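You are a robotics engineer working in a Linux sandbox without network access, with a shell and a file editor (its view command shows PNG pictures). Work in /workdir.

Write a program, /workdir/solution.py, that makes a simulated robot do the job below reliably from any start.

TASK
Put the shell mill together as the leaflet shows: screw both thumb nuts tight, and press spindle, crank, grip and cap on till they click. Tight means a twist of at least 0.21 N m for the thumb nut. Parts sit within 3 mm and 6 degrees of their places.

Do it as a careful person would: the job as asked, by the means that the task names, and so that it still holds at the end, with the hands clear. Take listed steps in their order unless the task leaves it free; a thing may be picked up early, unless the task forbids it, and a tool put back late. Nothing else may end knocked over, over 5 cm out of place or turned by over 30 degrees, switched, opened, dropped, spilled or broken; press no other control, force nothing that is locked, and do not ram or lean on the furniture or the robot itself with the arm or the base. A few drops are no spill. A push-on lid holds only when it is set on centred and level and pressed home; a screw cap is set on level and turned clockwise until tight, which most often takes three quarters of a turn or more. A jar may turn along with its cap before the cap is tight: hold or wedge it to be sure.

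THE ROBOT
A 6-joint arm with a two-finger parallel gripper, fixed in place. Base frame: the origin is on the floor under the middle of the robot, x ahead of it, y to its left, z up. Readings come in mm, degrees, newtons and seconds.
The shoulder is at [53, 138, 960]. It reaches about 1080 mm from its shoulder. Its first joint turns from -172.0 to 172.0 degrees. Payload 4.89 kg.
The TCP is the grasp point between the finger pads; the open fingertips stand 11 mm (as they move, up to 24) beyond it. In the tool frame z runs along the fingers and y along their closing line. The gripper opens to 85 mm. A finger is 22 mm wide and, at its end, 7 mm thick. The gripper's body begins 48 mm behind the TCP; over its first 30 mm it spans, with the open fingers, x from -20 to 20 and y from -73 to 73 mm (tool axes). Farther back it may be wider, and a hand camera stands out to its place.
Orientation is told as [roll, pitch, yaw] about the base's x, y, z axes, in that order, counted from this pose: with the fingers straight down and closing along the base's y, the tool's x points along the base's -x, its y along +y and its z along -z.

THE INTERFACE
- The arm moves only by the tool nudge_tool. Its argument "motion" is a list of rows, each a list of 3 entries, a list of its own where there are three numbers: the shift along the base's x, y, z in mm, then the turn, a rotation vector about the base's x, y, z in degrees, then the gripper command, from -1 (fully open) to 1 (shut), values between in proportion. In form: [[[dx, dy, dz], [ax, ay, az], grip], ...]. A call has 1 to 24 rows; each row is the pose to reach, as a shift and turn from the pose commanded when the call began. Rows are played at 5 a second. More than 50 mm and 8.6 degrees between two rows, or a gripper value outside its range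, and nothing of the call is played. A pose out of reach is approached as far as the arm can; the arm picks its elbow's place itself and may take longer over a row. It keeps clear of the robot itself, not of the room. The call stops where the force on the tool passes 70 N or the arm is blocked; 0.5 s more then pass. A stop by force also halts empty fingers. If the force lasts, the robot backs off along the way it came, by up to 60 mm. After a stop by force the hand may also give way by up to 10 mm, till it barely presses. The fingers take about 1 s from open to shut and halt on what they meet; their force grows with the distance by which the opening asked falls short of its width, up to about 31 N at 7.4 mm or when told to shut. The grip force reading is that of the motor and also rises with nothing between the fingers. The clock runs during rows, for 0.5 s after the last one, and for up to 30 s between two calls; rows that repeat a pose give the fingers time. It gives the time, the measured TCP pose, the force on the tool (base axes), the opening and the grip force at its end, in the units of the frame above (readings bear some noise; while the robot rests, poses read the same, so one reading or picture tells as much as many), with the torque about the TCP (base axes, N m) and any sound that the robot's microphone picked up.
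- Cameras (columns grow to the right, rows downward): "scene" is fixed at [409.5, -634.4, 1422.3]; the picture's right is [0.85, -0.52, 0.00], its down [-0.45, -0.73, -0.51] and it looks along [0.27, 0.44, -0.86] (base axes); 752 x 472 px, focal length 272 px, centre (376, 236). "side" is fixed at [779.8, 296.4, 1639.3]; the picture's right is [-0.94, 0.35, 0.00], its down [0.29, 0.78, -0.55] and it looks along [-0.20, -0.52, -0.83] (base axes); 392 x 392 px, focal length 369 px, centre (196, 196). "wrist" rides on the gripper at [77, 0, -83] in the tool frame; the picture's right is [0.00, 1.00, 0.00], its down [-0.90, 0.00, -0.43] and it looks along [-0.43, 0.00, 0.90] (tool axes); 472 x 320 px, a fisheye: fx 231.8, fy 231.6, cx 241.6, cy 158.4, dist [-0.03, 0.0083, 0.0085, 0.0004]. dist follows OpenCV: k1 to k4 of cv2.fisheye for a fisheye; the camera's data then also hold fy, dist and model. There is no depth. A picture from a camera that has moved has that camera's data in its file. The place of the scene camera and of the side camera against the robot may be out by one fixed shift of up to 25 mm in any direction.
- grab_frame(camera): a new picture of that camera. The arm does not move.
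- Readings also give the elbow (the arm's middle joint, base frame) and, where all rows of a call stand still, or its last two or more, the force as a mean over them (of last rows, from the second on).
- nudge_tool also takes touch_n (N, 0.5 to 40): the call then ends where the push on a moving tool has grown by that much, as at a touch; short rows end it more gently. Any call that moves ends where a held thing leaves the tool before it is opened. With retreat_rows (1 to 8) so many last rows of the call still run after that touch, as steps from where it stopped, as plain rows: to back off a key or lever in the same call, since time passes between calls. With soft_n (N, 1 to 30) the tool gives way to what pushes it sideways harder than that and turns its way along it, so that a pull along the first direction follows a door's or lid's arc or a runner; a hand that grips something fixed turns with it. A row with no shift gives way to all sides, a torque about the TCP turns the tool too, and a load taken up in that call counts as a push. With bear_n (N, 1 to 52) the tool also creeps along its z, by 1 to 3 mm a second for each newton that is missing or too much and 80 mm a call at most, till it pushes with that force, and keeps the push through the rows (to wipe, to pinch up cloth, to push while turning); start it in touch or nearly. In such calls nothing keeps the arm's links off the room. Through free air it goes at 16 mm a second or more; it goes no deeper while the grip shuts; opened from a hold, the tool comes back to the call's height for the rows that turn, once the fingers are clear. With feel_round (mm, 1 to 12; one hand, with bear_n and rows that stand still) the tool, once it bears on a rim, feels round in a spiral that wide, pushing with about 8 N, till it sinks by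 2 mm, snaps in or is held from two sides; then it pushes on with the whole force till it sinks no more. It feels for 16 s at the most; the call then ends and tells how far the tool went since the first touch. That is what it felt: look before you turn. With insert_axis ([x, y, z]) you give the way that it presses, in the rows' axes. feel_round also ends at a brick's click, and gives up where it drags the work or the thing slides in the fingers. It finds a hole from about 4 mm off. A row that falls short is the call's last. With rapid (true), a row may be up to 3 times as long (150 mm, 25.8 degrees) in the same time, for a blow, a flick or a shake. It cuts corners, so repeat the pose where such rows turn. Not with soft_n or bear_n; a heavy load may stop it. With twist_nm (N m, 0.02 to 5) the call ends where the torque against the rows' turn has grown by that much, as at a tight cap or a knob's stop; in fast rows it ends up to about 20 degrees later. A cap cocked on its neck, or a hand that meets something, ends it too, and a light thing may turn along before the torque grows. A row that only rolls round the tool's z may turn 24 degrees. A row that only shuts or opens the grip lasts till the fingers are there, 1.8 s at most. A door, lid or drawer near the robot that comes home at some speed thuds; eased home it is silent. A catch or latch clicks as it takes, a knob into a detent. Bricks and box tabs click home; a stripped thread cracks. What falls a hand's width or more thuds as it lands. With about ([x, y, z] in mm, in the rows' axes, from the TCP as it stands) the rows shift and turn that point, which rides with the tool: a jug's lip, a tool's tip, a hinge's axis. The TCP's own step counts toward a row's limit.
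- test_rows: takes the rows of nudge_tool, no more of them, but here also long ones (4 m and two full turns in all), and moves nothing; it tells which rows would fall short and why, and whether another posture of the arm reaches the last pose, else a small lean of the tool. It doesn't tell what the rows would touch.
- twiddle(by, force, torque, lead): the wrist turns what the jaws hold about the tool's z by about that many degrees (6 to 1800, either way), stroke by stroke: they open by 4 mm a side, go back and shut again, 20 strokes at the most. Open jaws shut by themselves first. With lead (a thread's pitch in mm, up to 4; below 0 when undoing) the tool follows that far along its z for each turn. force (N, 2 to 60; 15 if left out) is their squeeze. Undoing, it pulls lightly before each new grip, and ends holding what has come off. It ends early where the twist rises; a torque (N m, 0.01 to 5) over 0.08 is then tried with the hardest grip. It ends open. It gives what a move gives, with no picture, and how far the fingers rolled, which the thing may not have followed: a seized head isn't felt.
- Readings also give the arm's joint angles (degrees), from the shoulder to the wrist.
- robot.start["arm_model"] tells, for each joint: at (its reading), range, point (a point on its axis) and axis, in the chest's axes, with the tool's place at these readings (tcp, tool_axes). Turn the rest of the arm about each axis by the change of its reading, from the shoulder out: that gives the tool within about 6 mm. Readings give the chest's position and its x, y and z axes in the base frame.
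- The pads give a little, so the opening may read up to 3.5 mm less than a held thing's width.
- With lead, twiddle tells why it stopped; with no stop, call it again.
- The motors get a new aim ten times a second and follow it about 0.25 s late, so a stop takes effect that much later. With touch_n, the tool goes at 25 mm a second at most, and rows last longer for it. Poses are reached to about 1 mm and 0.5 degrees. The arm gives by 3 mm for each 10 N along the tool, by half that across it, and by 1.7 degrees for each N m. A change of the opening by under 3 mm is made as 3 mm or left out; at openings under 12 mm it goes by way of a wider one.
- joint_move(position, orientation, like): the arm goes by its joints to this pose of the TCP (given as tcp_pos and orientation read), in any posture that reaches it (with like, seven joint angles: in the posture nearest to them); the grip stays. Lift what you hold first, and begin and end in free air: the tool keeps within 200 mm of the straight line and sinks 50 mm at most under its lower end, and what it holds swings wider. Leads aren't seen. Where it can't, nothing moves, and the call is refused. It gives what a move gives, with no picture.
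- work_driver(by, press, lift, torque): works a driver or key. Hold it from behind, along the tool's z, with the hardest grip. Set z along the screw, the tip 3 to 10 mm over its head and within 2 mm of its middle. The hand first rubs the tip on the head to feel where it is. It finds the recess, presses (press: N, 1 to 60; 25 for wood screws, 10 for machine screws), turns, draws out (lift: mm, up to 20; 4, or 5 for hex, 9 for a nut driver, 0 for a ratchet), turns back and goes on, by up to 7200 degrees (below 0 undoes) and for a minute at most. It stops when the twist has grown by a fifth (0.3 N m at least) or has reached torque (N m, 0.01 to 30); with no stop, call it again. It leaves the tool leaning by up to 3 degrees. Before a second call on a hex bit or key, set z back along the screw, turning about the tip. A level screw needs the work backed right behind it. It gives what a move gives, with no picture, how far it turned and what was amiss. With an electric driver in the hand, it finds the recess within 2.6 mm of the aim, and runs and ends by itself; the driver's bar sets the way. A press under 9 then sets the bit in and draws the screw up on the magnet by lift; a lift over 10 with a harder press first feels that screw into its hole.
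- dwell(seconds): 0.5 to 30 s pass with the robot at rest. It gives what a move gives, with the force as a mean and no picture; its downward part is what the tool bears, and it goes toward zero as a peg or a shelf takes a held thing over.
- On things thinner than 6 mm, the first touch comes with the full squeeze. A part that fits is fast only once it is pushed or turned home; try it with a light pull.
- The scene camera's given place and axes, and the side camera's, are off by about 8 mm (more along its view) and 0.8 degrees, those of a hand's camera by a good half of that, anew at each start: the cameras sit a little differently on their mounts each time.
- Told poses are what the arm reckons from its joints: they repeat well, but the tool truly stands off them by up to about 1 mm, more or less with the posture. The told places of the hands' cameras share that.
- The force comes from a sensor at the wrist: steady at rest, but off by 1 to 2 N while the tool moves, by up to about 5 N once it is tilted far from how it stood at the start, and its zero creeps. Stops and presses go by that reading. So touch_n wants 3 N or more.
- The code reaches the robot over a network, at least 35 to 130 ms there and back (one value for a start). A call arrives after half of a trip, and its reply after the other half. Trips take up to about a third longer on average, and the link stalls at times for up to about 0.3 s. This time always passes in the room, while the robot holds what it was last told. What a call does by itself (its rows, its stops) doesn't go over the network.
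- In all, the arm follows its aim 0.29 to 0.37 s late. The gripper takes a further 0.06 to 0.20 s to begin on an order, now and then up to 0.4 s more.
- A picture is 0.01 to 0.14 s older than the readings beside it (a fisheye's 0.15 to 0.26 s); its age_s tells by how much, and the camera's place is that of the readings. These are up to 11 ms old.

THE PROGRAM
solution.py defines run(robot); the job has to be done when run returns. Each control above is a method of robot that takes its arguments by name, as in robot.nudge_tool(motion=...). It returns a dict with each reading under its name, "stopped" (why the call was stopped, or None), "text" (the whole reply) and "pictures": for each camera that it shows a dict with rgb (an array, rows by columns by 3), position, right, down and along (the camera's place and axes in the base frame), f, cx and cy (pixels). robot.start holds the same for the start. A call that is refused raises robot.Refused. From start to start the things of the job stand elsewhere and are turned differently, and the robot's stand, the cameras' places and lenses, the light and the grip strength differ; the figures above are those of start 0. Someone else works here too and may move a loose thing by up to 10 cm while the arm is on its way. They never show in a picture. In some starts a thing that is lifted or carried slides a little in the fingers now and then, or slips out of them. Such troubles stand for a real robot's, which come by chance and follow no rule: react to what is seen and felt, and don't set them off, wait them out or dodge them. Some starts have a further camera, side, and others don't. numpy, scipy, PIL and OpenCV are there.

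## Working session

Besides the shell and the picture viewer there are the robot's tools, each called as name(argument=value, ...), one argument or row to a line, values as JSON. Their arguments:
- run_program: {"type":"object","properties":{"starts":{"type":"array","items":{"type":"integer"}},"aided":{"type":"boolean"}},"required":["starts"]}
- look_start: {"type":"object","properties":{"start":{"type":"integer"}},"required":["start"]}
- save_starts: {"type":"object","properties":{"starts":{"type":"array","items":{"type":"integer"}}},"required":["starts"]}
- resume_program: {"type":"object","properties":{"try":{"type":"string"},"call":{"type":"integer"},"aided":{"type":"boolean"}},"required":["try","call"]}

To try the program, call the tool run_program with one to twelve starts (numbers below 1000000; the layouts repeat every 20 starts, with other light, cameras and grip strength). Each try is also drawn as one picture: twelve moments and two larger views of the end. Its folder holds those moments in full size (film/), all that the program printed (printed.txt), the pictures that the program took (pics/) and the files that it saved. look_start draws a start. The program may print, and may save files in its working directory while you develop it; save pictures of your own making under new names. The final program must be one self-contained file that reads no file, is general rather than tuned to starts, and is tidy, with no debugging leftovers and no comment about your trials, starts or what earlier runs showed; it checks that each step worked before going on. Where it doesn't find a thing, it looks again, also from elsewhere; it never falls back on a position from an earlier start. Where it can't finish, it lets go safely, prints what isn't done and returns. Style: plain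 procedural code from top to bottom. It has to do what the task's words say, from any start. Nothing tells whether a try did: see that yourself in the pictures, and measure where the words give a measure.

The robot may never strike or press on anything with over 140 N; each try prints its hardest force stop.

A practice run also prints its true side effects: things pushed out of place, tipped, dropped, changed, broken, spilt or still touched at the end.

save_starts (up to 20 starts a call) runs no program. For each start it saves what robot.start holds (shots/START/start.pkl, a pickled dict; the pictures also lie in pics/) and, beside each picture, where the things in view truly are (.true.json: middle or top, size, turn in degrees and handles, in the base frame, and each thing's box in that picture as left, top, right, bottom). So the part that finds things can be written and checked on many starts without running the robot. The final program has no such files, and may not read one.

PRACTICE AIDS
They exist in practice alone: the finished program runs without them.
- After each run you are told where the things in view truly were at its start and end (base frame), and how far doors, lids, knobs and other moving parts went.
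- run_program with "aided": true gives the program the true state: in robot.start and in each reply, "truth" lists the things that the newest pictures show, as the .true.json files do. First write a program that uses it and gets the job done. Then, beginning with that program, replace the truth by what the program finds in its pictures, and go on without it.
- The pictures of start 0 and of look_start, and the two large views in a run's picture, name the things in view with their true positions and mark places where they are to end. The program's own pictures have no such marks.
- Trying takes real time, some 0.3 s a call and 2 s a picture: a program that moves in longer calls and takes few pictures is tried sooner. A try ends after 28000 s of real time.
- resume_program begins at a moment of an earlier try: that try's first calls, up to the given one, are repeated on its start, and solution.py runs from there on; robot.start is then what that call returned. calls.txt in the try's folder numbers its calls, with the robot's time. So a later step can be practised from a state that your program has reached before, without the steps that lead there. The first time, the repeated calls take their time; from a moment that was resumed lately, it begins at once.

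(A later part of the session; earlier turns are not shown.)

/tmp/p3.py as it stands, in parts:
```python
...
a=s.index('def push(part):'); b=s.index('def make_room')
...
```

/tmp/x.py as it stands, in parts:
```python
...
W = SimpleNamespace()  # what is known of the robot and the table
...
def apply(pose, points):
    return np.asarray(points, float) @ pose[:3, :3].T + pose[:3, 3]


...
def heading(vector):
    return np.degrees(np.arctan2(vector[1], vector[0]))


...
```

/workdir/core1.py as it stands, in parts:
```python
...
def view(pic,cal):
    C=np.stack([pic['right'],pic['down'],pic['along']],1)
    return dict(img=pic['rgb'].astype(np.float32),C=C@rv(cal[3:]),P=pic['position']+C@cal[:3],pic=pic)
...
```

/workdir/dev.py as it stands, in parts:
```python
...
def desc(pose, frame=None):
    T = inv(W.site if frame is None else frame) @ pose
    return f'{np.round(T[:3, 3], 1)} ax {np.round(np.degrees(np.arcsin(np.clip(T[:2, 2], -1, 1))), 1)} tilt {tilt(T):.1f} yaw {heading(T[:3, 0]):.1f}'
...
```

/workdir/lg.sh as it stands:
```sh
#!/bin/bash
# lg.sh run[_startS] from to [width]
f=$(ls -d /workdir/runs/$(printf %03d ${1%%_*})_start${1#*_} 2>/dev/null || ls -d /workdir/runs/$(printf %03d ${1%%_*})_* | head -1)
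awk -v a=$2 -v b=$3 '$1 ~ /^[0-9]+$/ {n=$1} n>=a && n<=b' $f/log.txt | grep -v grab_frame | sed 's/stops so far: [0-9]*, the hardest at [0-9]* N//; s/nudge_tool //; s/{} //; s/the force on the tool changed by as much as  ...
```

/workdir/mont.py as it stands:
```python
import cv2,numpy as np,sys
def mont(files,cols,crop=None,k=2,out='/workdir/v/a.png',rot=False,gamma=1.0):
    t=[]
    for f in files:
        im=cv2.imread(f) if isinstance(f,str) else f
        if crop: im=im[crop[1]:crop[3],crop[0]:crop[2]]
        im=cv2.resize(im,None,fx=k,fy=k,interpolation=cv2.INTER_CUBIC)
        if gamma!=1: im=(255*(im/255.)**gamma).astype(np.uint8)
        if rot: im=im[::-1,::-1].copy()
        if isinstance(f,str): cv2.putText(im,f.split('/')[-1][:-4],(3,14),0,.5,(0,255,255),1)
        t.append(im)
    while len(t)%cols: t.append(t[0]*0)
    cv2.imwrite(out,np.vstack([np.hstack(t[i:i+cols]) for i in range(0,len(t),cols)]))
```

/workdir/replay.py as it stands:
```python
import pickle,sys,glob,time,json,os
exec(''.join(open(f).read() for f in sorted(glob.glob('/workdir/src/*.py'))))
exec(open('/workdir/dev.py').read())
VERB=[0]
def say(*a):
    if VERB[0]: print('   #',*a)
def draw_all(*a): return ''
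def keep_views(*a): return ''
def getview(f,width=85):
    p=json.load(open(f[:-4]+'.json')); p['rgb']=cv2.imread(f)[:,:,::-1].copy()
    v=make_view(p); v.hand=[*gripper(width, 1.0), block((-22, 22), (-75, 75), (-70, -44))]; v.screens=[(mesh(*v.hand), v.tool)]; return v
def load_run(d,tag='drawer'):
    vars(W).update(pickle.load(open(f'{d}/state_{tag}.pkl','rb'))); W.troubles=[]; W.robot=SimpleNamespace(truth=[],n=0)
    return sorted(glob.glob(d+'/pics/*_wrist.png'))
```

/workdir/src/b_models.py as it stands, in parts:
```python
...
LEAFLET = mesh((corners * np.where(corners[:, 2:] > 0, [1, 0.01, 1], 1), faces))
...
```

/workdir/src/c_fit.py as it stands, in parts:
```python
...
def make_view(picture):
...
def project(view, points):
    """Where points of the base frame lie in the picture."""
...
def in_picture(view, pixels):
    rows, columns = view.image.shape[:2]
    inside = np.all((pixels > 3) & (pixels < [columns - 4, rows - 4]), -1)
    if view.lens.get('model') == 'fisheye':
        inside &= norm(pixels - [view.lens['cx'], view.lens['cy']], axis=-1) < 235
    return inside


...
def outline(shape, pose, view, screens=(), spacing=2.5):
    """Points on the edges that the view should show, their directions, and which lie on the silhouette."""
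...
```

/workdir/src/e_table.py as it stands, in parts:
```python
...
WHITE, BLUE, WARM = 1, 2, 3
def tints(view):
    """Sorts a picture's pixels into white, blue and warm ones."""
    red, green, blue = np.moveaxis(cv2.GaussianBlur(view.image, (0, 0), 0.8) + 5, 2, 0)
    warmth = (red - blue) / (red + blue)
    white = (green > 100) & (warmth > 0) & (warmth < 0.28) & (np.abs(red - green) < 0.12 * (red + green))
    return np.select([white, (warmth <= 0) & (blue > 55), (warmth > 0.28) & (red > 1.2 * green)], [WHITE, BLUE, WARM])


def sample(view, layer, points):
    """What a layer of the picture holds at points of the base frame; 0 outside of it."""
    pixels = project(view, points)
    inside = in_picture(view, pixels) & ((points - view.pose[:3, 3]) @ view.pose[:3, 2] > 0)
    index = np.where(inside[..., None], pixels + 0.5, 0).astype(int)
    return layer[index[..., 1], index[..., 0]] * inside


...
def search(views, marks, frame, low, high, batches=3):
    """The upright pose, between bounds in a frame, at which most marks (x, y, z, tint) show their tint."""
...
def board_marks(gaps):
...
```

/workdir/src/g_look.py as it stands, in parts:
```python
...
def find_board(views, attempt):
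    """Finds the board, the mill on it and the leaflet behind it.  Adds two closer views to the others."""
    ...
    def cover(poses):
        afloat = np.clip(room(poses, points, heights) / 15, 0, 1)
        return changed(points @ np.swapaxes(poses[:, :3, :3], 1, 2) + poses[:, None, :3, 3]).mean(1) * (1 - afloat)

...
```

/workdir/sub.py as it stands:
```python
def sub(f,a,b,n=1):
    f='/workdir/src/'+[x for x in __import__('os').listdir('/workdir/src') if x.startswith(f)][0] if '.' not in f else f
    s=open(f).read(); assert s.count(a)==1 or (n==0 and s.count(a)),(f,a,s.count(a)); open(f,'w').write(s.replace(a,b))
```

save_starts(
  starts=[5020,5021,5022,5023,5024,5025,5026,5027,5028,5029,5030,5031,5032,5033,5034,5035,5036,5037,5038,5039],
)

```text
shots/5020: start.pkl, pics/000_scene.true.json, pics/000_wrist.true.json, pics/000_side.true.json
shots/5021: start.pkl, pics/000_scene.true.json, pics/000_wrist.true.json, pics/000_side.true.json
shots/5022: start.pkl, pics/000_scene.true.json, pics/000_wrist.true.json, pics/000_side.true.json
shots/5023: start.pkl, pics/000_scene.true.json, pics/000_wrist.true.json, pics/000_side.true.json
shots/5024: start.pkl, pics/000_scene.true.json, pics/000_wrist.true.json, pics/000_side.true.json
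shots/5025: start.pkl, pics/000_scene.true.json, pics/000_wrist.true.json, pics/000_side.true.json
shots/5026: start.pkl, pics/000_scene.true.json, pics/000_wrist.true.json, pics/000_side.true.json
shots/5027: start.pkl, pics/000_scene.true.json, pics/000_wrist.true.json, pics/000_side.true.json
shots/5028: start.pkl, pics/000_scene.true.json, pics/000_wrist.true.json, pics/000_side.true.json
shots/5029: start.pkl, pics/000_scene.true.json, pics/000_wrist.true.json, pics/000_side.true.json
shots/5030: start.pkl, pics/000_scene.true.json, pics/000_wrist.true.json, pics/000_side.true.json
shots/5031: start.pkl, pics/000_scene.true.json, pics/000_wrist.true.json, pics/000_side.true.json
shots/5032: start.pkl, pics/000_scene.true.json, pics/000_wrist.true.json, pics/000_side.true.json
shots/5033: start.pkl, pics/000_scene.true.json, pics/000_wrist.true.json, pics/000_side.true.json
shots/5034: start.pkl, pics/000_scene.true.json, pics/000_wrist.true.json, pics/000_side.true.json
shots/5035: start.pkl, pics/000_scene.true.json, pics/000_wrist.true.json, pics/000_side.true.json
shots/5036: start.pkl, pics/000_scene.true.json, pics/000_wrist.true.json, pics/000_side.true.json
shots/5037: start.pkl, pics/000_scene.true.json, pics/000_wrist.true.json, pics/000_side.true.json
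shots/5038: start.pkl, pics/000_scene.true.json, pics/000_wrist.true.json, pics/000_side.true.json
shots/5039: start.pkl, pics/000_scene.true.json, pics/000_wrist.true.json, pics/000_side.true.json
```

save_starts(
  starts=[5040,5041,5042,5043,5044,5045,5046,5047,5048,5049,5050,5051,5052,5053,5054,5055,5056,5057,5058,5059],
)

```text
shots/5040: start.pkl, pics/000_scene.true.json, pics/000_wrist.true.json, pics/000_side.true.json
shots/5041: start.pkl, pics/000_scene.true.json, pics/000_wrist.true.json, pics/000_side.true.json
shots/5042: start.pkl, pics/000_scene.true.json, pics/000_wrist.true.json, pics/000_side.true.json
shots/5043: start.pkl, pics/000_scene.true.json, pics/000_wrist.true.json, pics/000_side.true.json
shots/5044: start.pkl, pics/000_scene.true.json, pics/000_wrist.true.json, pics/000_side.true.json
shots/5045: start.pkl, pics/000_scene.true.json, pics/000_wrist.true.json, pics/000_side.true.json
shots/5046: start.pkl, pics/000_scene.true.json, pics/000_wrist.true.json, pics/000_side.true.json
shots/5047: start.pkl, pics/000_scene.true.json, pics/000_wrist.true.json, pics/000_side.true.json
shots/5048: start.pkl, pics/000_scene.true.json, pics/000_wrist.true.json, pics/000_side.true.json
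shots/5049: start.pkl, pics/000_scene.true.json, pics/000_wrist.true.json, pics/000_side.true.json
shots/5050: start.pkl, pics/000_scene.true.json, pics/000_wrist.true.json, pics/000_side.true.json
shots/5051: start.pkl, pics/000_scene.true.json, pics/000_wrist.true.json, pics/000_side.true.json
shots/5052: start.pkl, pics/000_scene.true.json, pics/000_wrist.true.json, pics/000_side.true.json
shots/5053: start.pkl, pics/000_scene.true.json, pics/000_wrist.true.json, pics/000_side.true.json
shots/5054: start.pkl, pics/000_scene.true.json, pics/000_wrist.true.json, pics/000_side.true.json
shots/5055: start.pkl, pics/000_scene.true.json, pics/000_wrist.true.json, pics/000_side.true.json
shots/5056: start.pkl, pics/000_scene.true.json, pics/000_wrist.true.json, pics/000_side.true.json
shots/5057: start.pkl, pics/000_scene.true.json, pics/000_wrist.true.json, pics/000_side.true.json
shots/5058: start.pkl, pics/000_scene.true.json, pics/000_wrist.true.json, pics/000_side.true.json
shots/5059: start.pkl, pics/000_scene.true.json, pics/000_wrist.true.json, pics/000_side.true.json
```

```bash
cd /workdir && cat > t_cast.py <<'EOF'
exec(open('replay.py').read())
SITES=[pickle.load(open(f'v/world{s}.pkl','rb'))['site'] for s in range(20)]
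W.mount=np.eye(4)
def load(f):
    p=json.load(open(f[:-4]+'.json')); p['rgb']=cv2.imread(f)[:,:,::-1].copy(); return make_view(p)
def starts():
    D={}
    for d in sorted(glob.glob('shots/*')): D[int(d.split('/')[1])]=d
    for d in sorted(glob.glob('runs/*_start*')):
        if os.path.exists(d+'/pics/000_scene.json') and norm(np.array(json.load(open(d+'/pics/000_wrist.json'))['position'])[2]-1130)<160: D[int(d.split('start')[1])]=d
    return D
def col(v,pts):
    px=project(v,pts); ok=in_picture(v,px)&((pts-v.pose[:3,3])@v.pose[:3,2]>0)
    if ok.sum()<10: return None
    c,r=px[ok].astype(int).T; return np.median(v.image[r,c],0)+5
if __name__=='__main__':
    R={}
    for s,d in starts().items():
        S=SITES[s%20]
        for cam in ('scene','side','wrist'):
            f=f'{d}/pics/000_{cam}.png'
            if not os.path.exists(f): continue
            v=load(f); b=col(v,apply(S,list(product(range(-300,301,20),range(-170,-90,20),[0])))); t=col(v,apply(S,list(product(list(range(-480,-360,20))+list(range(360,480,20)),range(-170,60,20),[-10]))))
            if b is None or t is None: continue
            im=cv2.GaussianBlur(v.image,(0,0),.8)+5; sh=im[...,1]; e=np.median(im[sh>np.percentile(sh,96)],0)
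            R.setdefault(cam,[]).append([s,*b,*t,*e])
    w=lambda c:(c[:,0]-c[:,2])/(c[:,0]+c[:,2]); g=lambda c:(c[:,0]-c[:,1])/(c[:,0]+c[:,1])
    P=lambda x:np.round(np.percentile(x,[0,2,10,50,90,98,100]),2)
    for cam,r in R.items():
        r=np.array(r); b,t,e=r[:,1:4],r[:,4:7],r[:,7:]
        print(cam,len(r)); print(' board G',P(b[:,1]),'warm',P(w(b)),'rg',P(g(b))); print(' table B',P(t[:,2]),'warm',P(w(t)))
        print(' norm board G',P((b/e)[:,1]),'warm',P(w(b/e)),'rg',P(g(b/e))); print(' norm table B',P((t/e)[:,2]),'warm',P(w(t/e)))
        o=np.argsort(w(b)); print(' coldest',r[o[:5],0],'warmest',r[o[-6:],0],'darkest',r[np.argsort(b[:,1])[:5],0],'brightest',r[np.argsort(-b[:,1])[:5],0])
EOF
python3 t_cast.py
```

```text
scene 173
 board G [131.   136.1  158.8  189.5  218.9  230.24 243.  ] warm [-0.    0.02  0.04  0.09  0.15  0.18  0.21] rg [-0.02 -0.01  0.    0.02  0.05  0.07  0.09]
 table B [ 91.   104.72 112.4  138.   170.2  190.56 204.  ] warm [-0.25 -0.22 -0.19 -0.14 -0.08 -0.05  0.02]
 norm board G [0.69 0.73 0.79 0.91 0.99 1.01 1.04] warm [-0.01 -0.01 -0.    0.03  0.08  0.1   0.11] rg [-0.01 -0.01 -0.    0.    0.02  0.03  0.04]
 norm table B [0.45 0.56 0.64 0.72 0.8  0.83 0.88] warm [-0.26 -0.25 -0.23 -0.2  -0.16 -0.12 -0.03]
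 coldest [11. 99. 85. 56. 74.] warmest [ 109. 5032. 5054. 5034.   17.  100.] darkest [5046.  142. 5052. 5034.   80.] brightest [ 99.  84. 120.  15. 127.]
side 173
 board G [120.5  137.44 152.   177.5  207.4  217.78 233.5 ] warm [-0.01  0.03  0.05  0.1   0.15  0.18  0.21] rg [-0.01 -0.    0.01  0.03  0.05  0.06  0.09]
 table B [ 84.5   95.88 105.2  126.   148.   163.56 177.  ] warm [-0.25 -0.22 -0.19 -0.14 -0.09 -0.07 -0.06]
 norm board G [0.67 0.71 0.78 0.88 0.96 0.97 0.99] warm [-0.   -0.    0.    0.03  0.07  0.08  0.1 ] rg [-0.01 -0.01 -0.01  0.    0.02  0.03  0.03]
 norm table B [0.52 0.56 0.61 0.67 0.73 0.76 0.83] warm [-0.27 -0.25 -0.24 -0.21 -0.17 -0.16 -0.11]
 coldest [  85. 5007.   62.   43.   11.] warmest [  67. 5032.   83. 5054. 5034.    5.] darkest [  18.   80. 5004.   48. 5010.] brightest [  29. 5058.  109.   54.   62.]
wrist 173
 board G [ 25.   135.38 161.   196.5  221.4  237.5  260.  ] warm [-0.02  0.02  0.04  0.09  0.15  0.18  0.27] rg [-0.02 -0.01  0.    0.03  0.05  0.07  0.14]
 table B [ 27.5   43.38  68.1  133.   168.   194.9  207.  ] warm [-0.25 -0.21 -0.18 -0.11  0.16  0.37  0.44]
 norm board G [0.13 0.65 0.77 0.89 0.96 0.99 1.  ] warm [-0.01 -0.    0.    0.04  0.08  0.1   0.11] rg [-0.01 -0.01 -0.    0.01  0.02  0.03  0.06]
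 norm table B [0.15 0.21 0.33 0.66 0.8  0.84 0.87] warm [-0.3  -0.23 -0.21 -0.17  0.08  0.32  0.4 ]
 coldest [104. 128.  33. 101.  56.] warmest [5017.   46.  125.   67. 5032.  132.] darkest [5017.  127. 5055. 5001.   64.] brightest [ 128.  142.   50. 5000. 5023.]
```

```bash
cd /workdir && cat > /tmp/e.py <<'EOF'
from sub import sub
sub('e_ta', '''    """Sorts a picture's pixels into white, blue and warm ones."""
    red, green, blue = np.moveaxis(cv2.GaussianBlur(view.image, (0, 0), 0.8) + 5, 2, 0)
    warmth = (red - blue) / (red + blue)
    white = (green > 100) & (warmth > 0) & (warmth < 0.28) & (np.abs(red - green) < 0.12 * (red + green))
    return np.select([white, (warmth <= 0) & (blue > 55), (warmth > 0.28) & (red > 1.2 * green)], [WHITE, BLUE, WARM])
''', '''    """Sorts a picture's pixels into white, blue and warm ones; the brightest of them tell what white is."""
    image = cv2.GaussianBlur(view.image, (0, 0), 0.8) + 5
    brightest = image[..., 1] >= np.percentile(image[..., 1], 96)
    red, green, blue = np.moveaxis(image / np.median(image[brightest], 0), 2, 0)
    warmth = (red - blue) / (red + blue)
    white = (green > 0.48) & (np.abs(warmth - 0.075) < 0.135) & (np.abs(red - green) < 0.1 * (red + green))
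    cold, warm = (warmth <= -0.06) & (blue > 0.26), (warmth > 0.21) & (red > 1.15 * green)
    return np.select([white, cold, warm], [WHITE, BLUE, WARM])
''')
EOF
PYTHONPATH=. python3 /tmp/e.py; cat > t_cast2.py <<'EOF'
exec(open('t_cast.py').read().split("if __name__")[0])
half=int(sys.argv[1]); out=[]
for n,(s,d) in enumerate(starts().items()):
    if n%2!=half: continue
    S=SITES[s%20]; vs=[load(f'{d}/pics/000_{c}.png') for c in ('scene','wrist')]
    pose=search(vs,board_marks([25]),np.eye(4),(100,-800,600,-200),(900,800,900,20),30)
    T=inv(S)@pose; out.append([s,*T[:3,3],heading(T[:3,0])])
    if norm(T[:3,3])>45 or abs(out[-1][-1])>5: print('first',np.round(out[-1]),flush=True)
print(len(out),np.abs(out)[:,1:].max(0).round(1),np.percentile(np.abs(out)[:,1:],90,axis=0).round(1))
EOF
export OMP_NUM_THREADS=1 OPENBLAS_NUM_THREADS=1; time (python3 t_cast2.py 0 & python3 t_cast2.py 1; wait)
```

```text
first [5032.   -7.   31.  -42.   -1.]
first [ 83.   6.  43. -23.   3.]
first [ 125. -331.  -26. -115.  179.]
first [137.  55.  13. -13.   1.]
86 [331.   42.7 114.6 179.3] [18.2 17.3 23.4  3.1]
87 [36.4 36.3 42.5  4. ] [18.2 14.6 23.7  2.7]
real	1m35.252s
user	3m4.565s
sys	0m0.857s
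```

```bash
cd /workdir && grep -n "DROP\|TROUBLE\|DONE\|check\|# on \|fallen\|set down\|# take\|# push" runs/036_start133/log.txt | sed 's/  */ /g' | cut -c1-190 | sed -n '1,200p' | awk '/DONE spindle/{p=1} p' | head -60
```

```text
192: # DONE spindle 
198: # take spring [0. 0. 6.] 90 0 hand tilt 0 32 2.9
208: # set down spring [-271. -19. 0.] ax [0. 0.] tilt 0.0 yaw 60.0 hand tilt 0
219: # take spring [0. 0. 6.] 135 33 hand tilt 33 32 6.2
232: # set DROP spring 3 12 [-132.6 -9.2 146.2] ax [ 0.1 -0.3] tilt 0.4 yaw -31.5 [('spring', [-154.5, -13.4, 6.0], 0, 64.0)]
233: # TROUBLE Trouble('dropped')
239: # fallen odds spring 10.752213077535838 
240: # fallen spring [ 3. 0.1 68.8] ax [-13.7 -1.3] tilt 13.7 yaw 103.1 0.73 [0.33] TRUTH-off [-156. -13.3 -68.6] tilt 0 
252: # check spring 0.67 4.4 1.3 TRUTH-off [-155.3 -13.4 -77.1] tilt 0 
258: # DONE spring 
264: # TROUBLE Lost('the cone is not where it was seen')
297: # take cone [ 0. 0. 24.] 180 33 hand tilt 33 33 2.6
321: # on cone 0.2
327: # check cone 0.39 4.0 3.1 TRUTH-off [ -0.9 -0.7 -12.1] tilt 0 
333: # DONE cone 
339: # take ring [ 0. 0. 11.] 180 38 hand tilt 38 64 11.0
352: # set DROP ring 11 16 [-14. 2.2 226.3] ax [ 0.4 -0.6] tilt 0.7 yaw -85.6 [('ring', [-226.6, 113.9, 14.0], 90, 139.0)]
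353: # TROUBLE Trouble('dropped')
359: # fallen odds ring 5.316109880984283 
360: # fallen ring [-112.2 76.2 180.4] ax [ 0.4 -86. ] tilt 86.0 yaw 3.0 0.53 [0.] TRUTH-off [-114.4 48.9 -167.2] tilt 90 
397: # TROUBLE Lost('the fingers have no room at the ring')
434: # TROUBLE Lost('the ring is not where it was seen')
439: # fallen odds ring 8.049001174570963 
440: # fallen ring [ 7.9 -7.2 118.9] ax [-37. 25.4] tilt 132.3 yaw 101.9 0.35 [0.15] TRUTH-off [-227.6 116.3 -97.4] tilt 90 
477: # TROUBLE Lost('the fingers have no room at the ring')
513: # TROUBLE Lost('the ring is not where it was seen')
519: # fallen odds ring 4.4398950547918385 
520: # fallen ring [ 0.4 -7.2 114.6] ax [ 0.8 53.2] tilt 53.2 yaw 46.9 0.27 [0.08] TRUTH-off [-227.1 112.1 -107.4] tilt 90 
557: # TROUBLE Lost('the ring is not where it was seen')
594: # TROUBLE Lost('the ring is not where it was seen')
600: # fallen odds ring 7.126135571581813 
601: # fallen ring [ -5.1 1.6 119.7] ax [31.2 -9.8] tilt 147.0 yaw 103.9 0.31 [0.11] TRUTH-off [-227.3 114.2 -96.3] tilt 90 
637: # TROUBLE Lost('the fingers have no room at the ring')
```

```bash
cd /workdir && cat > t_fallstats.py <<'EOF'
import glob,re,numpy as np,sys
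for f in sorted(glob.glob('runs/03[0-9]_*/log.txt')):
    odds=None
    for l in open(f):
        w=l.split()
        if w[:3]==['#','fallen','odds']: odds=float(w[4])
        elif w[:2]==['#','fallen'] and 'TRUTH' in l:
            m=re.search(r'yaw \S+ (\S+) \[(.*?)\] TRUTH-off \[(.*?)\]',l); off=np.linalg.norm([float(x) for x in m[3].split()])
            if float(m[1])>=.45 and float(m[2])>=.3: print(f[5:17],w[2],'odds %.0f'%odds,'share',m[1],'cover',m[2],'OK' if off<12 else 'WRONG %.0f'%off, re.search(r'\[(.*?)\]',l)[1].split())
EOF
python3 t_fallstats.py | uniq | awk '{k=$1" "$2; if (c[k]++<2) print}' | tr -d "'" | cut -c1-110
cat >> t_cast2.py <<'EOF'
EOF
python3 - <<'EOF'
exec(open('/workdir/t_cast.py').read().split("if __name__")[0])
D=starts()
for s in (125,137,83,5032):
  d=D[s]; S=SITES[s%20]
  for cams,b in ((('scene','wrist'),30),(('scene','wrist'),90),(('scene','wrist','side'),30)):
    vs=[load(f'{d}/pics/000_{c}.png') for c in cams]
    pose=search(vs,board_marks([25]),np.eye(4),(100,-800,600,-200),(900,800,900,20),b); T=inv(S)@pose
    M=np.array(board_marks([25]),float); sc=lambda P:[round((sample(v,tints(v),apply(P,M[:,:3]))==M[:,3]).mean(),2) for v in vs]
    print(s,len(cams),b,T[:3,3].round(),round(heading(T[:3,0])),np.array(sc(pose)),np.array(sc(S)))
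EOF
```

```text
125 2 30 [-331.  -26. -115.] 179 [0.71 0.69] [0.67 0.46]
125 2 90 [-330.  -39. -101.] 179 [0.71 0.74] [0.67 0.46]
125 3 30 [-9. -4. -5.] 1 [0.74 0.5  0.92] [0.67 0.46 0.82]
137 2 30 [ 55.  13. -13.] 1 [0.74 0.72] [0.61 0.58]
137 2 90 [ 54.  13. -13.] 0 [0.74 0.72] [0.61 0.58]
137 3 30 [16.  4.  6.] 2 [0.67 0.74 0.85] [0.61 0.58 0.82]
83 2 30 [  6.  43. -23.] 3 [0.78 0.51] [0.78 0.46]
83 2 90 [-19.  -5.   6.] 0 [0.82 0.49] [0.78 0.46]
83 3 30 [-0. -2. -2.] 0 [0.79 0.46 0.81] [0.78 0.46 0.72]
5032 2 30 [ -7.  31. -42.] -1 [0.86 0.58] [0.4  0.46]
5032 2 90 [ -6.  32. -44.] -1 [0.86 0.58] [0.4  0.46]
5032 3 30 [  2.  32. -32.] 1 [0.82 0.58 0.85] [0.4  0.46 0.81]Traceback (most recent call last):
  File "/workdir/t_fallstats.py", line 8, in <module>
    m=re.search(r'yaw \S+ (\S+) \[(.*?)\] TRUTH-off \[(.*?)\]',l); off=np.linalg.norm([float(x) for x in m[3].split()])
                                                                                                         ~^^^
TypeError: 'NoneType' object is not subscriptable
```

```bash
cd /workdir && sed -i "s/; off=np.linalg.norm/\n            if not m: continue\n            off=np.linalg.norm/" t_fallstats.py && python3 t_fallstats.py | uniq | awk '{k=$1" "$2; if (c[k]++<2) print}' | tr -d "'" | cut -c1-110
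python3 - <<'EOF'
exec(open('/workdir/t_cast.py').read().split("if __name__")[0])
from mont import mont
D=starts(); ims=[]
for s in (125,5032):
  for c in ('scene','wrist'):
    v=load(f'{D[s]}/pics/000_{c}.png'); t=tints(v)
    ims+=[cv2.resize(v.image[...,::-1].astype(np.uint8),(472,310)),cv2.resize(np.array([[0,0,0],[255,255,255],[255,80,0],[0,120,255]],np.uint8)[t],(472,310))]
mont(ims,4,k=.9)
EOF
```

```text
034_start100 spindle odds 89 share 0.77 cover 0.58 OK [-87.2, 45.3, 4.3]
034_start101 spindle odds 53 share 0.63 cover 0.59 WRONG 40 [-95.2, -123.4, 16.3]
034_start102 spindle odds 196 share 0.74 cover 0.91 OK [154.5, -32.3, 5.1]
034_start103 spindle odds 36 share 0.93 cover 0.71 OK [-100.5, 47.2, 4.9]
034_start103 spindle odds 25 share 0.83 cover 0.56 WRONG 18 [-99.7, -3.2, 6.3]
034_start104 spindle odds 129 share 0.78 cover 0.83 OK [-91.9, 25.5, 141.9]
034_start105 spindle odds 80 share 0.61 cover 0.62 WRONG 42 [97.8, -154.8, 8.8]
034_start107 spindle odds 30 share 0.89 cover 0.62 OK [13.7, 174.2, -10.1]
034_start108 spindle odds 1037 share 0.76 cover 0.57 WRONG 279 [68.7, -71.6, 33.3]
034_start108 spindle odds 104 share 0.83 cover 0.43 WRONG 286 [67.1, 86.6, 42.4]
034_start109 spindle odds 209 share 0.86 cover 0.82 OK [-55.2, 16.6, 75.9]
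034_start110 spindle odds 127 share 0.88 cover 0.95 OK [-106.2, 24.5, 7.3]
034_start111 spindle odds 10 share 0.48 cover 0.34 WRONG 43 [-88.4, -95.4, 30.5]
034_start111 spindle odds 38 share 0.86 cover 0.81 OK [-116.2, -93.1, 9.2]
036_start133 spring odds 11 share 0.73 cover 0.33 WRONG 171 [3., 0.1, 68.8]
036_start134 spring odds 73 share 0.6 cover 0.43 WRONG 17 [8., 17.3, 103.9]
036_start134 spring odds 56 share 0.58 cover 0.33 WRONG 15 [1.1, 0.9, 79.9]
036_start135 cone odds 11 share 0.56 cover 0.91 OK [-114.8, -150.1, -0.7]
036_start135 hopper odds 3433 share 0.73 cover 0.91 OK [106.4, 87.1, 0.1]
036_start135 bar odds 230 share 0.76 cover 0.71 OK [156.9, -67., -1.1]
036_start136 ring odds 396 share 0.62 cover 0.77 OK [-101.1, 16.7, 29.1]
036_start137 spring odds 11 share 0.56 cover 0.34 WRONG 323 [-2.9, 7.1, 81.8]
036_start137 cap odds 107 share 0.89 cover 0.96 OK [-117.1, -53.1, 0.6]
036_start138 spindle odds 25 share 0.6 cover 0.53 WRONG 59 [47.7, 164., -11.4]
036_start139 spring odds 147 share 0.61 cover 0.95 OK [-44.8, 12.3, 85.3]
036_start139 spring odds 152 share 0.71 cover 0.86 OK [-44.1, 13.1, 88.8]
036_start140 drawer odds 2773 share 0.46 cover 0.89 WRONG 19 [-80.4, -148.5, 26.6]
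036_start140 spindle odds 160 share 0.74 cover 0.85 WRONG 28 [221., -88.1, 6.]
036_start140 cone odds 342 share 0.84 cover 0.99 OK [-90.6, -106.6, 19.2]
036_start140 ring odds 676 share 0.55 cover 0.86 OK [-89.9, 39., 22.9]
036_start140 ring odds 707 share 0.69 cover 0.81 OK [-91.8, 39., 26.9]
036_start140 hopper odds 8579 share 0.46 cover 0.96 OK [31., -17.1, 112.1]
036_start140 crank odds 661 share 0.61 cover 0.94 WRONG 18 [-90.2, -29.2, 193.2]
036_start140 cap odds 186 share 0.82 cover 0.93 WRONG 21 [-22.2, 10.6, 149.]
036_start140 cap odds 208 share 0.63 cover 0.97 OK [-20.7, 11., 160.7]
036_start141 spindle odds 264 share 0.49 cover 0.56 WRONG 139 [-54.3, -4.1, 130.3]
036_start141 spindle odds 60 share 0.49 cover 0.51 WRONG 298 [4.8, 40.9, -6.4]
036_start142 cone odds 423 share 0.88 cover 0.91 OK [-55.9, -49.8, 74.]
036_start142 ring odds 871 share 0.84 cover 0.9 OK [-120.6, -62.4, 1.4]
036_start142 spacer odds 9 share 0.87 cover 0.98 OK [154.9, -18.3, 23.7]
```

View /workdir/v/a.png

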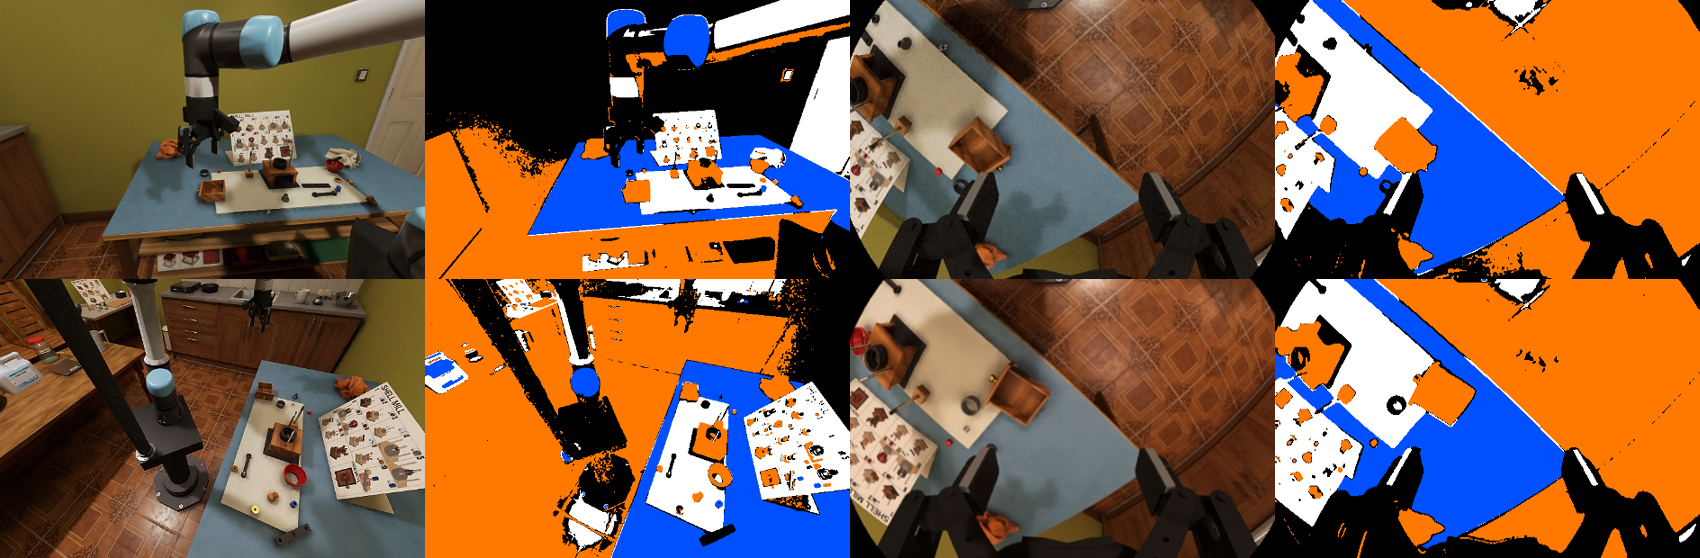

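```bash
cd /workdir && cat > /tmp/e.py <<'EOF'
from sub import sub
sub('e_ta', "WHITE, BLUE, WARM = 1, 2, 3", "WHITE, BLUE, WARM, OTHER = 1, 2, 3, 4")
sub('e_ta', "[WHITE, BLUE, WARM])", "[WHITE, BLUE, WARM], OTHER)")
sub('e_ta', """            places = np.vstack([best, np.repeat(best, 25, 0) + random.normal(size=(1000, 4)) * spread * 0.65 ** number])
""", """            steps = random.normal(size=(1000, 4)) * spread * 0.65 ** number
            places = np.vstack([best, np.clip(np.repeat(best, 25, 0) + steps, low, high)])
""")
sub('e_ta', """        shares = sum((sample(view, layer, points) == marks[:, 3]).mean(1) for view, layer in zip(views, layers))
""", """        found = np.array([sample(view, layer, points) for view, layer in zip(views, layers)])
        shares = np.where(found == 0, 0.35, found == marks[:, 3]).mean((0, 2))
""")
sub('g_', "W.site, (-40, -40, -40, -5), (40, 40, 40, 5))", "W.site, (-70, -70, -70, -8), (70, 70, 70, 8), 15)")
sub('g_', "30 + 40 * attempt)", "50 + 40 * attempt)")
sub('g_', "cover(pose[None])[0] < 0.3:", "cover(pose[None])[0] < 0.5:")
EOF
PYTHONPATH=. python3 /tmp/e.py; sed -i 's/(900,800,900,20),30)/(900,800,900,20),50)/' t_cast2.py; export OMP_NUM_THREADS=1 OPENBLAS_NUM_THREADS=1; time (python3 t_cast2.py 0 & python3 t_cast2.py 1; wait)
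cat > t_cast3.py <<'EOF'
# find_board offline on the runs' own near views
exec(open('t_cast.py').read().split("if __name__")[0])
half=int(sys.argv[1]); out=[]
def say(*a):
    if a[0]=='board': SH[:]=a[3:]
SH=[]; L=[pickle.load(open(f'v/world{s}.pkl','rb'))['leaflet'] for s in range(20)]
for n,(s,d) in enumerate(starts().items()):
    if n%2!=half or not d.startswith('runs/0') or d<'runs/025': continue
    q=sorted(glob.glob(d+'/pics/*_wrist.png'))[1:3]
    if len(q)<2: continue
    def look(*a): return load(q.pop(0))
    W.clicks=0; vs=[load(f'{d}/pics/000_{c}.png') for c in ('scene','wrist')]
    try: find_board(vs,0)
    except Trouble as t: print(s,t,SH,flush=True); continue
    T=inv(SITES[s%20])@W.site; U=inv(L[s%20])@W.leaflet; out.append([s,*T[:3,3],heading(T[:3,0]),*U[:2,3],heading(U[:3,0]),*SH])
    if norm(T[:3,3])>18 or norm(U[:2,3])>18 or min(SH)<.45 or s==132: print(np.round(out[-1],2),flush=True)
print(len(out),np.abs(out)[:,1:].max(0).round(1),np.array(out)[:,-2:].min(0))
EOF
time (python3 t_cast3.py 0 & python3 t_cast3.py 1; wait)
```

```text
first [5008.  -31.  -22.   32.    1.]
first [5032.    1.   31.  -38.    0.]
first [ 34.   2.  36. -30.  -0.]
first [137.  54.  18. -16.  -0.]
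86 [54.4 24.2 35.6  4.7] [17.6 15.7 17.3  2.8]
87 [38.1 36.1 37.5  3.3] [18.7 18.  23.9  2.9]
[ 17.     7.96  -2.02  -5.68   0.41 -66.87  -0.71   0.57   0.69   0.77]
[ 109.      0.84   14.33  -20.1     0.01 -109.66    6.65   -0.72    0.59    0.55]
[132.    -1.24   9.88 -10.25  -0.37   4.29   8.58  -0.21   0.62   0.58]
[137.     8.18   3.22 -11.17   0.01 -66.79   1.75   0.88   0.59   0.59]
40 [10.3 10.9 12.4  0.8  9.8 12.3  1.2  0.8  0.8] [0.51 0.56]
41 [  9.6  14.3  20.1   0.9 109.7  11.4   4.4   0.8   0.8] [0.5  0.46]
real	1m49.795s
user	3m33.729s
sys	0m0.610s

real	2m0.037s
user	3m53.526s
sys	0m0.618s
```

```bash
cd /workdir && grep -c "set DROP" runs/036_*/log.txt | tr '\n' ' '; echo; grep -n "DROP\|TROUBLE\|DONE\|# on \|# fallen s\|set down\|# take\|# push\|# examine\|still there\|# found sp" runs/036_start141/log.txt | sed 's/  */ /g' | cut -c1-170 | awk '/DONE drawer/{p=1} p' | head -70
```

```text
runs/036_start129/log.txt:0 runs/036_start132/log.txt:0 runs/036_start133/log.txt:3 runs/036_start134/log.txt:1 runs/036_start135/log.txt:3 runs/036_start136/log.txt:3 runs/036_start137/log.txt:2 runs/036_start138/log.txt:1 runs/036_start139/log.txt:1 runs/036_start140/log.txt:7 runs/036_start141/log.txt:1 runs/036_start142/log.txt:5 
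118: # DONE drawer 
123: # examine spindle [-138.2 41.3 0. ] ax [0. 0.2] tilt 0.2 yaw 174.8 [0.89 0.78] gap -0.0 TRUTH-off [-0.5 -0.4 -0.3] tilt 0 
124: # take spindle [ 0. 0. 120.] 270 0 hand tilt 0 26 2.4
127: # still there 0.88 [-0.66 -0.36 -0.01]
137: # set DROP spindle 8 13 [ -2.2 1.4 132.3] ax [-0.1 0.3] tilt 0.4 yaw 179.7 [('spindle', [-199.5, 8.8, 4.7], 90, -53.0)]
138: # TROUBLE Trouble('dropped')
145: # fallen spindle [-54.3 -4.1 130.3] ax [-80.3 5.8] tilt 97.7 yaw 85.7 0.49 [0.56] TRUTH-off [ -75.9 3.6 -116.1] tilt 90 
151: # examine spindle [-92.9 -4.9 125.6] ax [-76.3 8.6] tilt 100.6 yaw 171.3 [0.58 0.46] gap 95.0 TRUTH-off [ -38.3 1. -107.9] tilt 90 
155: # examine spindle [-213.6 13.5 103. ] ax [76.5 -8.5] tilt 79.6 yaw 171.3 [0.51 0.46 0.05] gap 98.3 TRUTH-off [ -55.6 3.7 -111.1] tilt 90 
156: # TROUBLE Lost('the spindle is not where it was seen')
184: # found spindle [-128.6 -5.1 5. ] ax [-81.6 8.4] tilt 89.2 yaw -99.6 84
191: # examine spindle [-129.4 -4.6 5.4] ax [-81.4 8.6] tilt 90.2 yaw 172.8 [0.95 0.71] gap -0.1 TRUTH-off [-0.6 0.7 -0.5] tilt 90 
192: # take spindle [ 0. 0. 88.] 0 70 hand tilt 20 26 9.8
195: # still there 0.65 [-0.2 -0.26 0.09]
207: # TROUBLE Lost('the mill is not where it was')
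209: # set down spindle [-254.9 19.4 5. ] ax [ -0.1 -89.9] tilt 90.0 yaw 179.9 hand tilt 20
220: # fallen spindle [55.4 7. 2.5] ax [-24. -13.3] tilt 27.9 yaw -146.0 0.51 [0.21] TRUTH-off [-277.9 -41.7 -60.5] tilt 90 
253: # examine spindle [-251. 20.1 0.6] ax [ -0.2 -89.4] tilt 89.4 yaw 90.1 [0.85 0.7 ] gap -4.5 TRUTH-off [-0.1 -0.2 3.4] tilt 90 
257: # examine spindle [-250.6 19. 5. ] ax [ -0.3 -89.6] tilt 89.9 yaw 90.8 [0.84 0.82 0.93] gap -0.0 TRUTH-off [-0.4 0.8 -0.5] tilt 90 
258: # take spindle [ 0. 0. 88.] 0 70 hand tilt 20 26 9.8
261: # still there 0.92 [-0.57 -0.27 0.03]
273: # TROUBLE Lost('the mill is not where it was')
275: # set down spindle [-254.8 35.4 5. ] ax [ -0.1 -89.9] tilt 90.0 yaw 179.9 hand tilt 20
301: # found spindle [-254.3 -107.2 5.8] ax [-0.2 89.6] tilt 90.3 yaw -179.3 77
303: # found spacer [356.7 9.3 -1.9] ax [85.8 -3.6] tilt 88.0 yaw 77.4 12
307: # found spring [-123.1 -169.1 1.1] ax [-7. 2.] tilt 7.3 yaw -1.8 19
313: # examine spindle [-254.4 34.9 5. ] ax [ -0.1 -89.9] tilt 89.9 yaw 92.5 [0.82 0.61] gap -0.0 TRUTH-off [-0.3 1.2 -0.4] tilt 90 
314: # take spindle [ 0. 0. 88.] 0 70 hand tilt 20 26 9.8
317: # still there 0.94 [-0.14 -0.38 -0.04]
329: # TROUBLE Lost('the mill is not where it was')
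331: # set down spindle [-223.4 51.4 5. ] ax [ 0.3 -89.7] tilt 90.0 yaw 0.3 hand tilt 20
342: # fallen spindle [-82.9 55.2 43.1] ax [-73. -9.4] tilt 76.0 yaw 99.1 0.41 [0.] TRUTH-off [-72.8 -63. -55.6] tilt 90 
363: # found spindle [-222.2 -90.7 6.1] ax [-0.5 89.5] tilt 90.0 yaw -179.4 88
365: # found spacer [357. 9.8 -1.6] ax [85.4 -4.5] tilt 88.8 yaw 52.5 11
369: # found spring [-124.1 -169.1 -0.3] ax [4.1 3.7] tilt 5.5 yaw 7.5 18
375: # examine spindle [-223.1 51.1 5. ] ax [ 0.4 -89.6] tilt 89.9 yaw 93.1 [0.84 0.94] gap -0.0 TRUTH-off [-1. 0.5 -0.4] tilt 90 
376: # take spindle [ 0. 0. 88.] 0 70 hand tilt 20 26 9.8
379: # still there 0.92 [ 0.03 -0.2 0.04]
391: # TROUBLE Lost('the mill is not where it was')
393: # set down spindle [-286.8 51.4 5. ] ax [ -0.2 -89.8] tilt 90.0 yaw 179.8 hand tilt 20
419: # found spindle [-286.1 50.8 4.5] ax [ -0.1 -89.4] tilt 89.4 yaw -1.2 92
421: # found spacer [356.8 8.9 -1.5] ax [84.8 -4.4] tilt 87.2 yaw 79.8 10
425: # found spring [-124.1 -169.5 0.6] ax [2.5 8.4] tilt 8.8 yaw -4.9 23
431: # examine spindle [-285.8 50.5 5. ] ax [ -0.3 -89.7] tilt 90.0 yaw 93.8 [0.84 0.91] gap -0.0 TRUTH-off [-1.1 1.4 -0.4] tilt 90 
432: # take spindle [ 0. 0. 88.] 0 70 hand tilt 20 26 9.8
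435: # still there 0.89 [ 0.37 -0.2 0.07]
447: # TROUBLE Lost('the mill is not where it was')
449: # set down spindle [-287.1 35.3 12.4] ax [ 0.1 -87. ] tilt 93.0 yaw -88.5 hand tilt 23
460: # fallen spindle [ 4.8 40.9 -6.4] ax [ -1.6 -26.1] tilt 26.1 yaw 106.2 0.49 [0.51] TRUTH-off [-290.2 -44.5 -52.6] tilt 90 
466: # examine spindle [17.3 40.1 -8.8] ax [ -7.3 -25.1] tilt 26.3 yaw 73.3 [0.33 0.74] gap -10.2 TRUTH-off [-295.6 -44.7 -50.2] tilt 90 
470: # examine spindle [ 5.3 52.2 -0.9] ax [ -1.4 -30.6] tilt 30.7 yaw 87.3 [0.33 0.89 0.89] gap -2.6 TRUTH-off [-290.9 -50.7 -55.4] tilt 90 
471: # take spindle [ 0. 0. 120.] 0 25 hand tilt 6 18 13.2
474: # still there 0.89 [-0.78 0.8 0.05]
479: # TROUBLE Trouble('the spindle could not be gripped')
```

```bash
cd /workdir && ./lg.sh 36_141 176 190 220 | grep "mill\|slid\|in hand"; python3 - <<'EOF'
exec(open('/workdir/t_cast.py').read().split("if __name__")[0])
from mont import mont
D=starts(); ims=[]
def say(*a): pass
for s in (17,109,137):
    d=D[s]; fs=sorted(glob.glob(d+'/pics/*_wrist.png'))[1:3]; q=list(fs); V=[]
    def look(*a): V.append(load(q.pop(0))); return V[-1]
    W.clicks=0; find_board([load(f'{d}/pics/000_{c}.png') for c in ('scene','wrist')],0)
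    L=pickle.load(open(f'v/world{s%20}.pkl','rb'))['leaflet']; print(s,desc(W.leaflet,SITES[s%20]),desc(L,SITES[s%20]))
    v=V[1]; im=v.image[...,::-1].astype(np.uint8).copy()
    for P,c in ((W.leaflet,(0,255,0)),(L,(255,0,255))):
        for p in project(v,outline(LEAFLET,P,v)[0]): cv2.circle(im,(int(p[0]),int(p[1])),1,c,-1)
    ims+=[im,np.array([[0,0,0],[255,255,255],[255,80,0],[0,120,255],[0,0,0]],np.uint8)[tints(v)]]
n=[l.split()[0] for l in open('runs/036_start141/log.txt') if 'grab_frame' in l]
L=open('runs/036_start141/log.txt').read().split('\n'); k=sum('grab_frame' in l for l in L[:206])
f=sorted(glob.glob('runs/036_start141/pics/*_wrist.png'))[k]; print(f)
mont(ims+[cv2.imread(f)],4,k=.9)
EOF
sed -n 200,207p runs/036_start141/log.txt | cut -c1-200
```

```text
17 [ 11.1 242.4 -15.7] ax [-0. -0.] tilt 0.0 yaw 7.1 [ 77.5 250.7 -10. ] ax [-0. -0.] tilt 0.0 yaw 6.6
109 [-65.1 325.6 -30.1] ax [-0. -0.] tilt 0.0 yaw -6.1 [ 43.5 308.7 -10. ] ax [-0.  0.] tilt 0.0 yaw -5.4
137 [ 10.9 244.8 -21.2] ax [-0. -0.] tilt 0.0 yaw 7.4 [ 77.5 250.7 -10. ] ax [-0. -0.] tilt 0.0 yaw 6.6
runs/036_start141/pics/170_wrist.png
   # in hand spindle [-0.1 -1.  -0.3] [ 0.7 -0.5  0.6] 0.75 TRUTH-off [-0.6  0.4 -0.5] tilt 90
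131 nudge_tool 8 {} t 270.0 p [-225.2    9.4   68.3] F [ 0.6  0.1 -0.2] T [0.09, -0.11, -0.05] w 9.9 32.5 
132 nudge_tool 22 {} t 275.2 p [ 24.1   0.4 189. ] F [ 1.3  3.  -0.5] T [-0.01, 0.13, 0.37] w 9.9 33.2 
133 grab_frame {'camera': 'wrist'}
   # in hand spindle [-0.2 -0.8  0.1] [ 0.5 -0.2  0.4] 0.74 TRUTH-off [-0.7  0.3 -0.4] tilt 0
   # slid 0.5 0 0.75 0.74
   # mill [1.8 0.4 0. ] ax [-0. -0.] tilt 0.0 yaw -0.1 False 0.0
   # TROUBLE Lost('the mill is not where it was')
```

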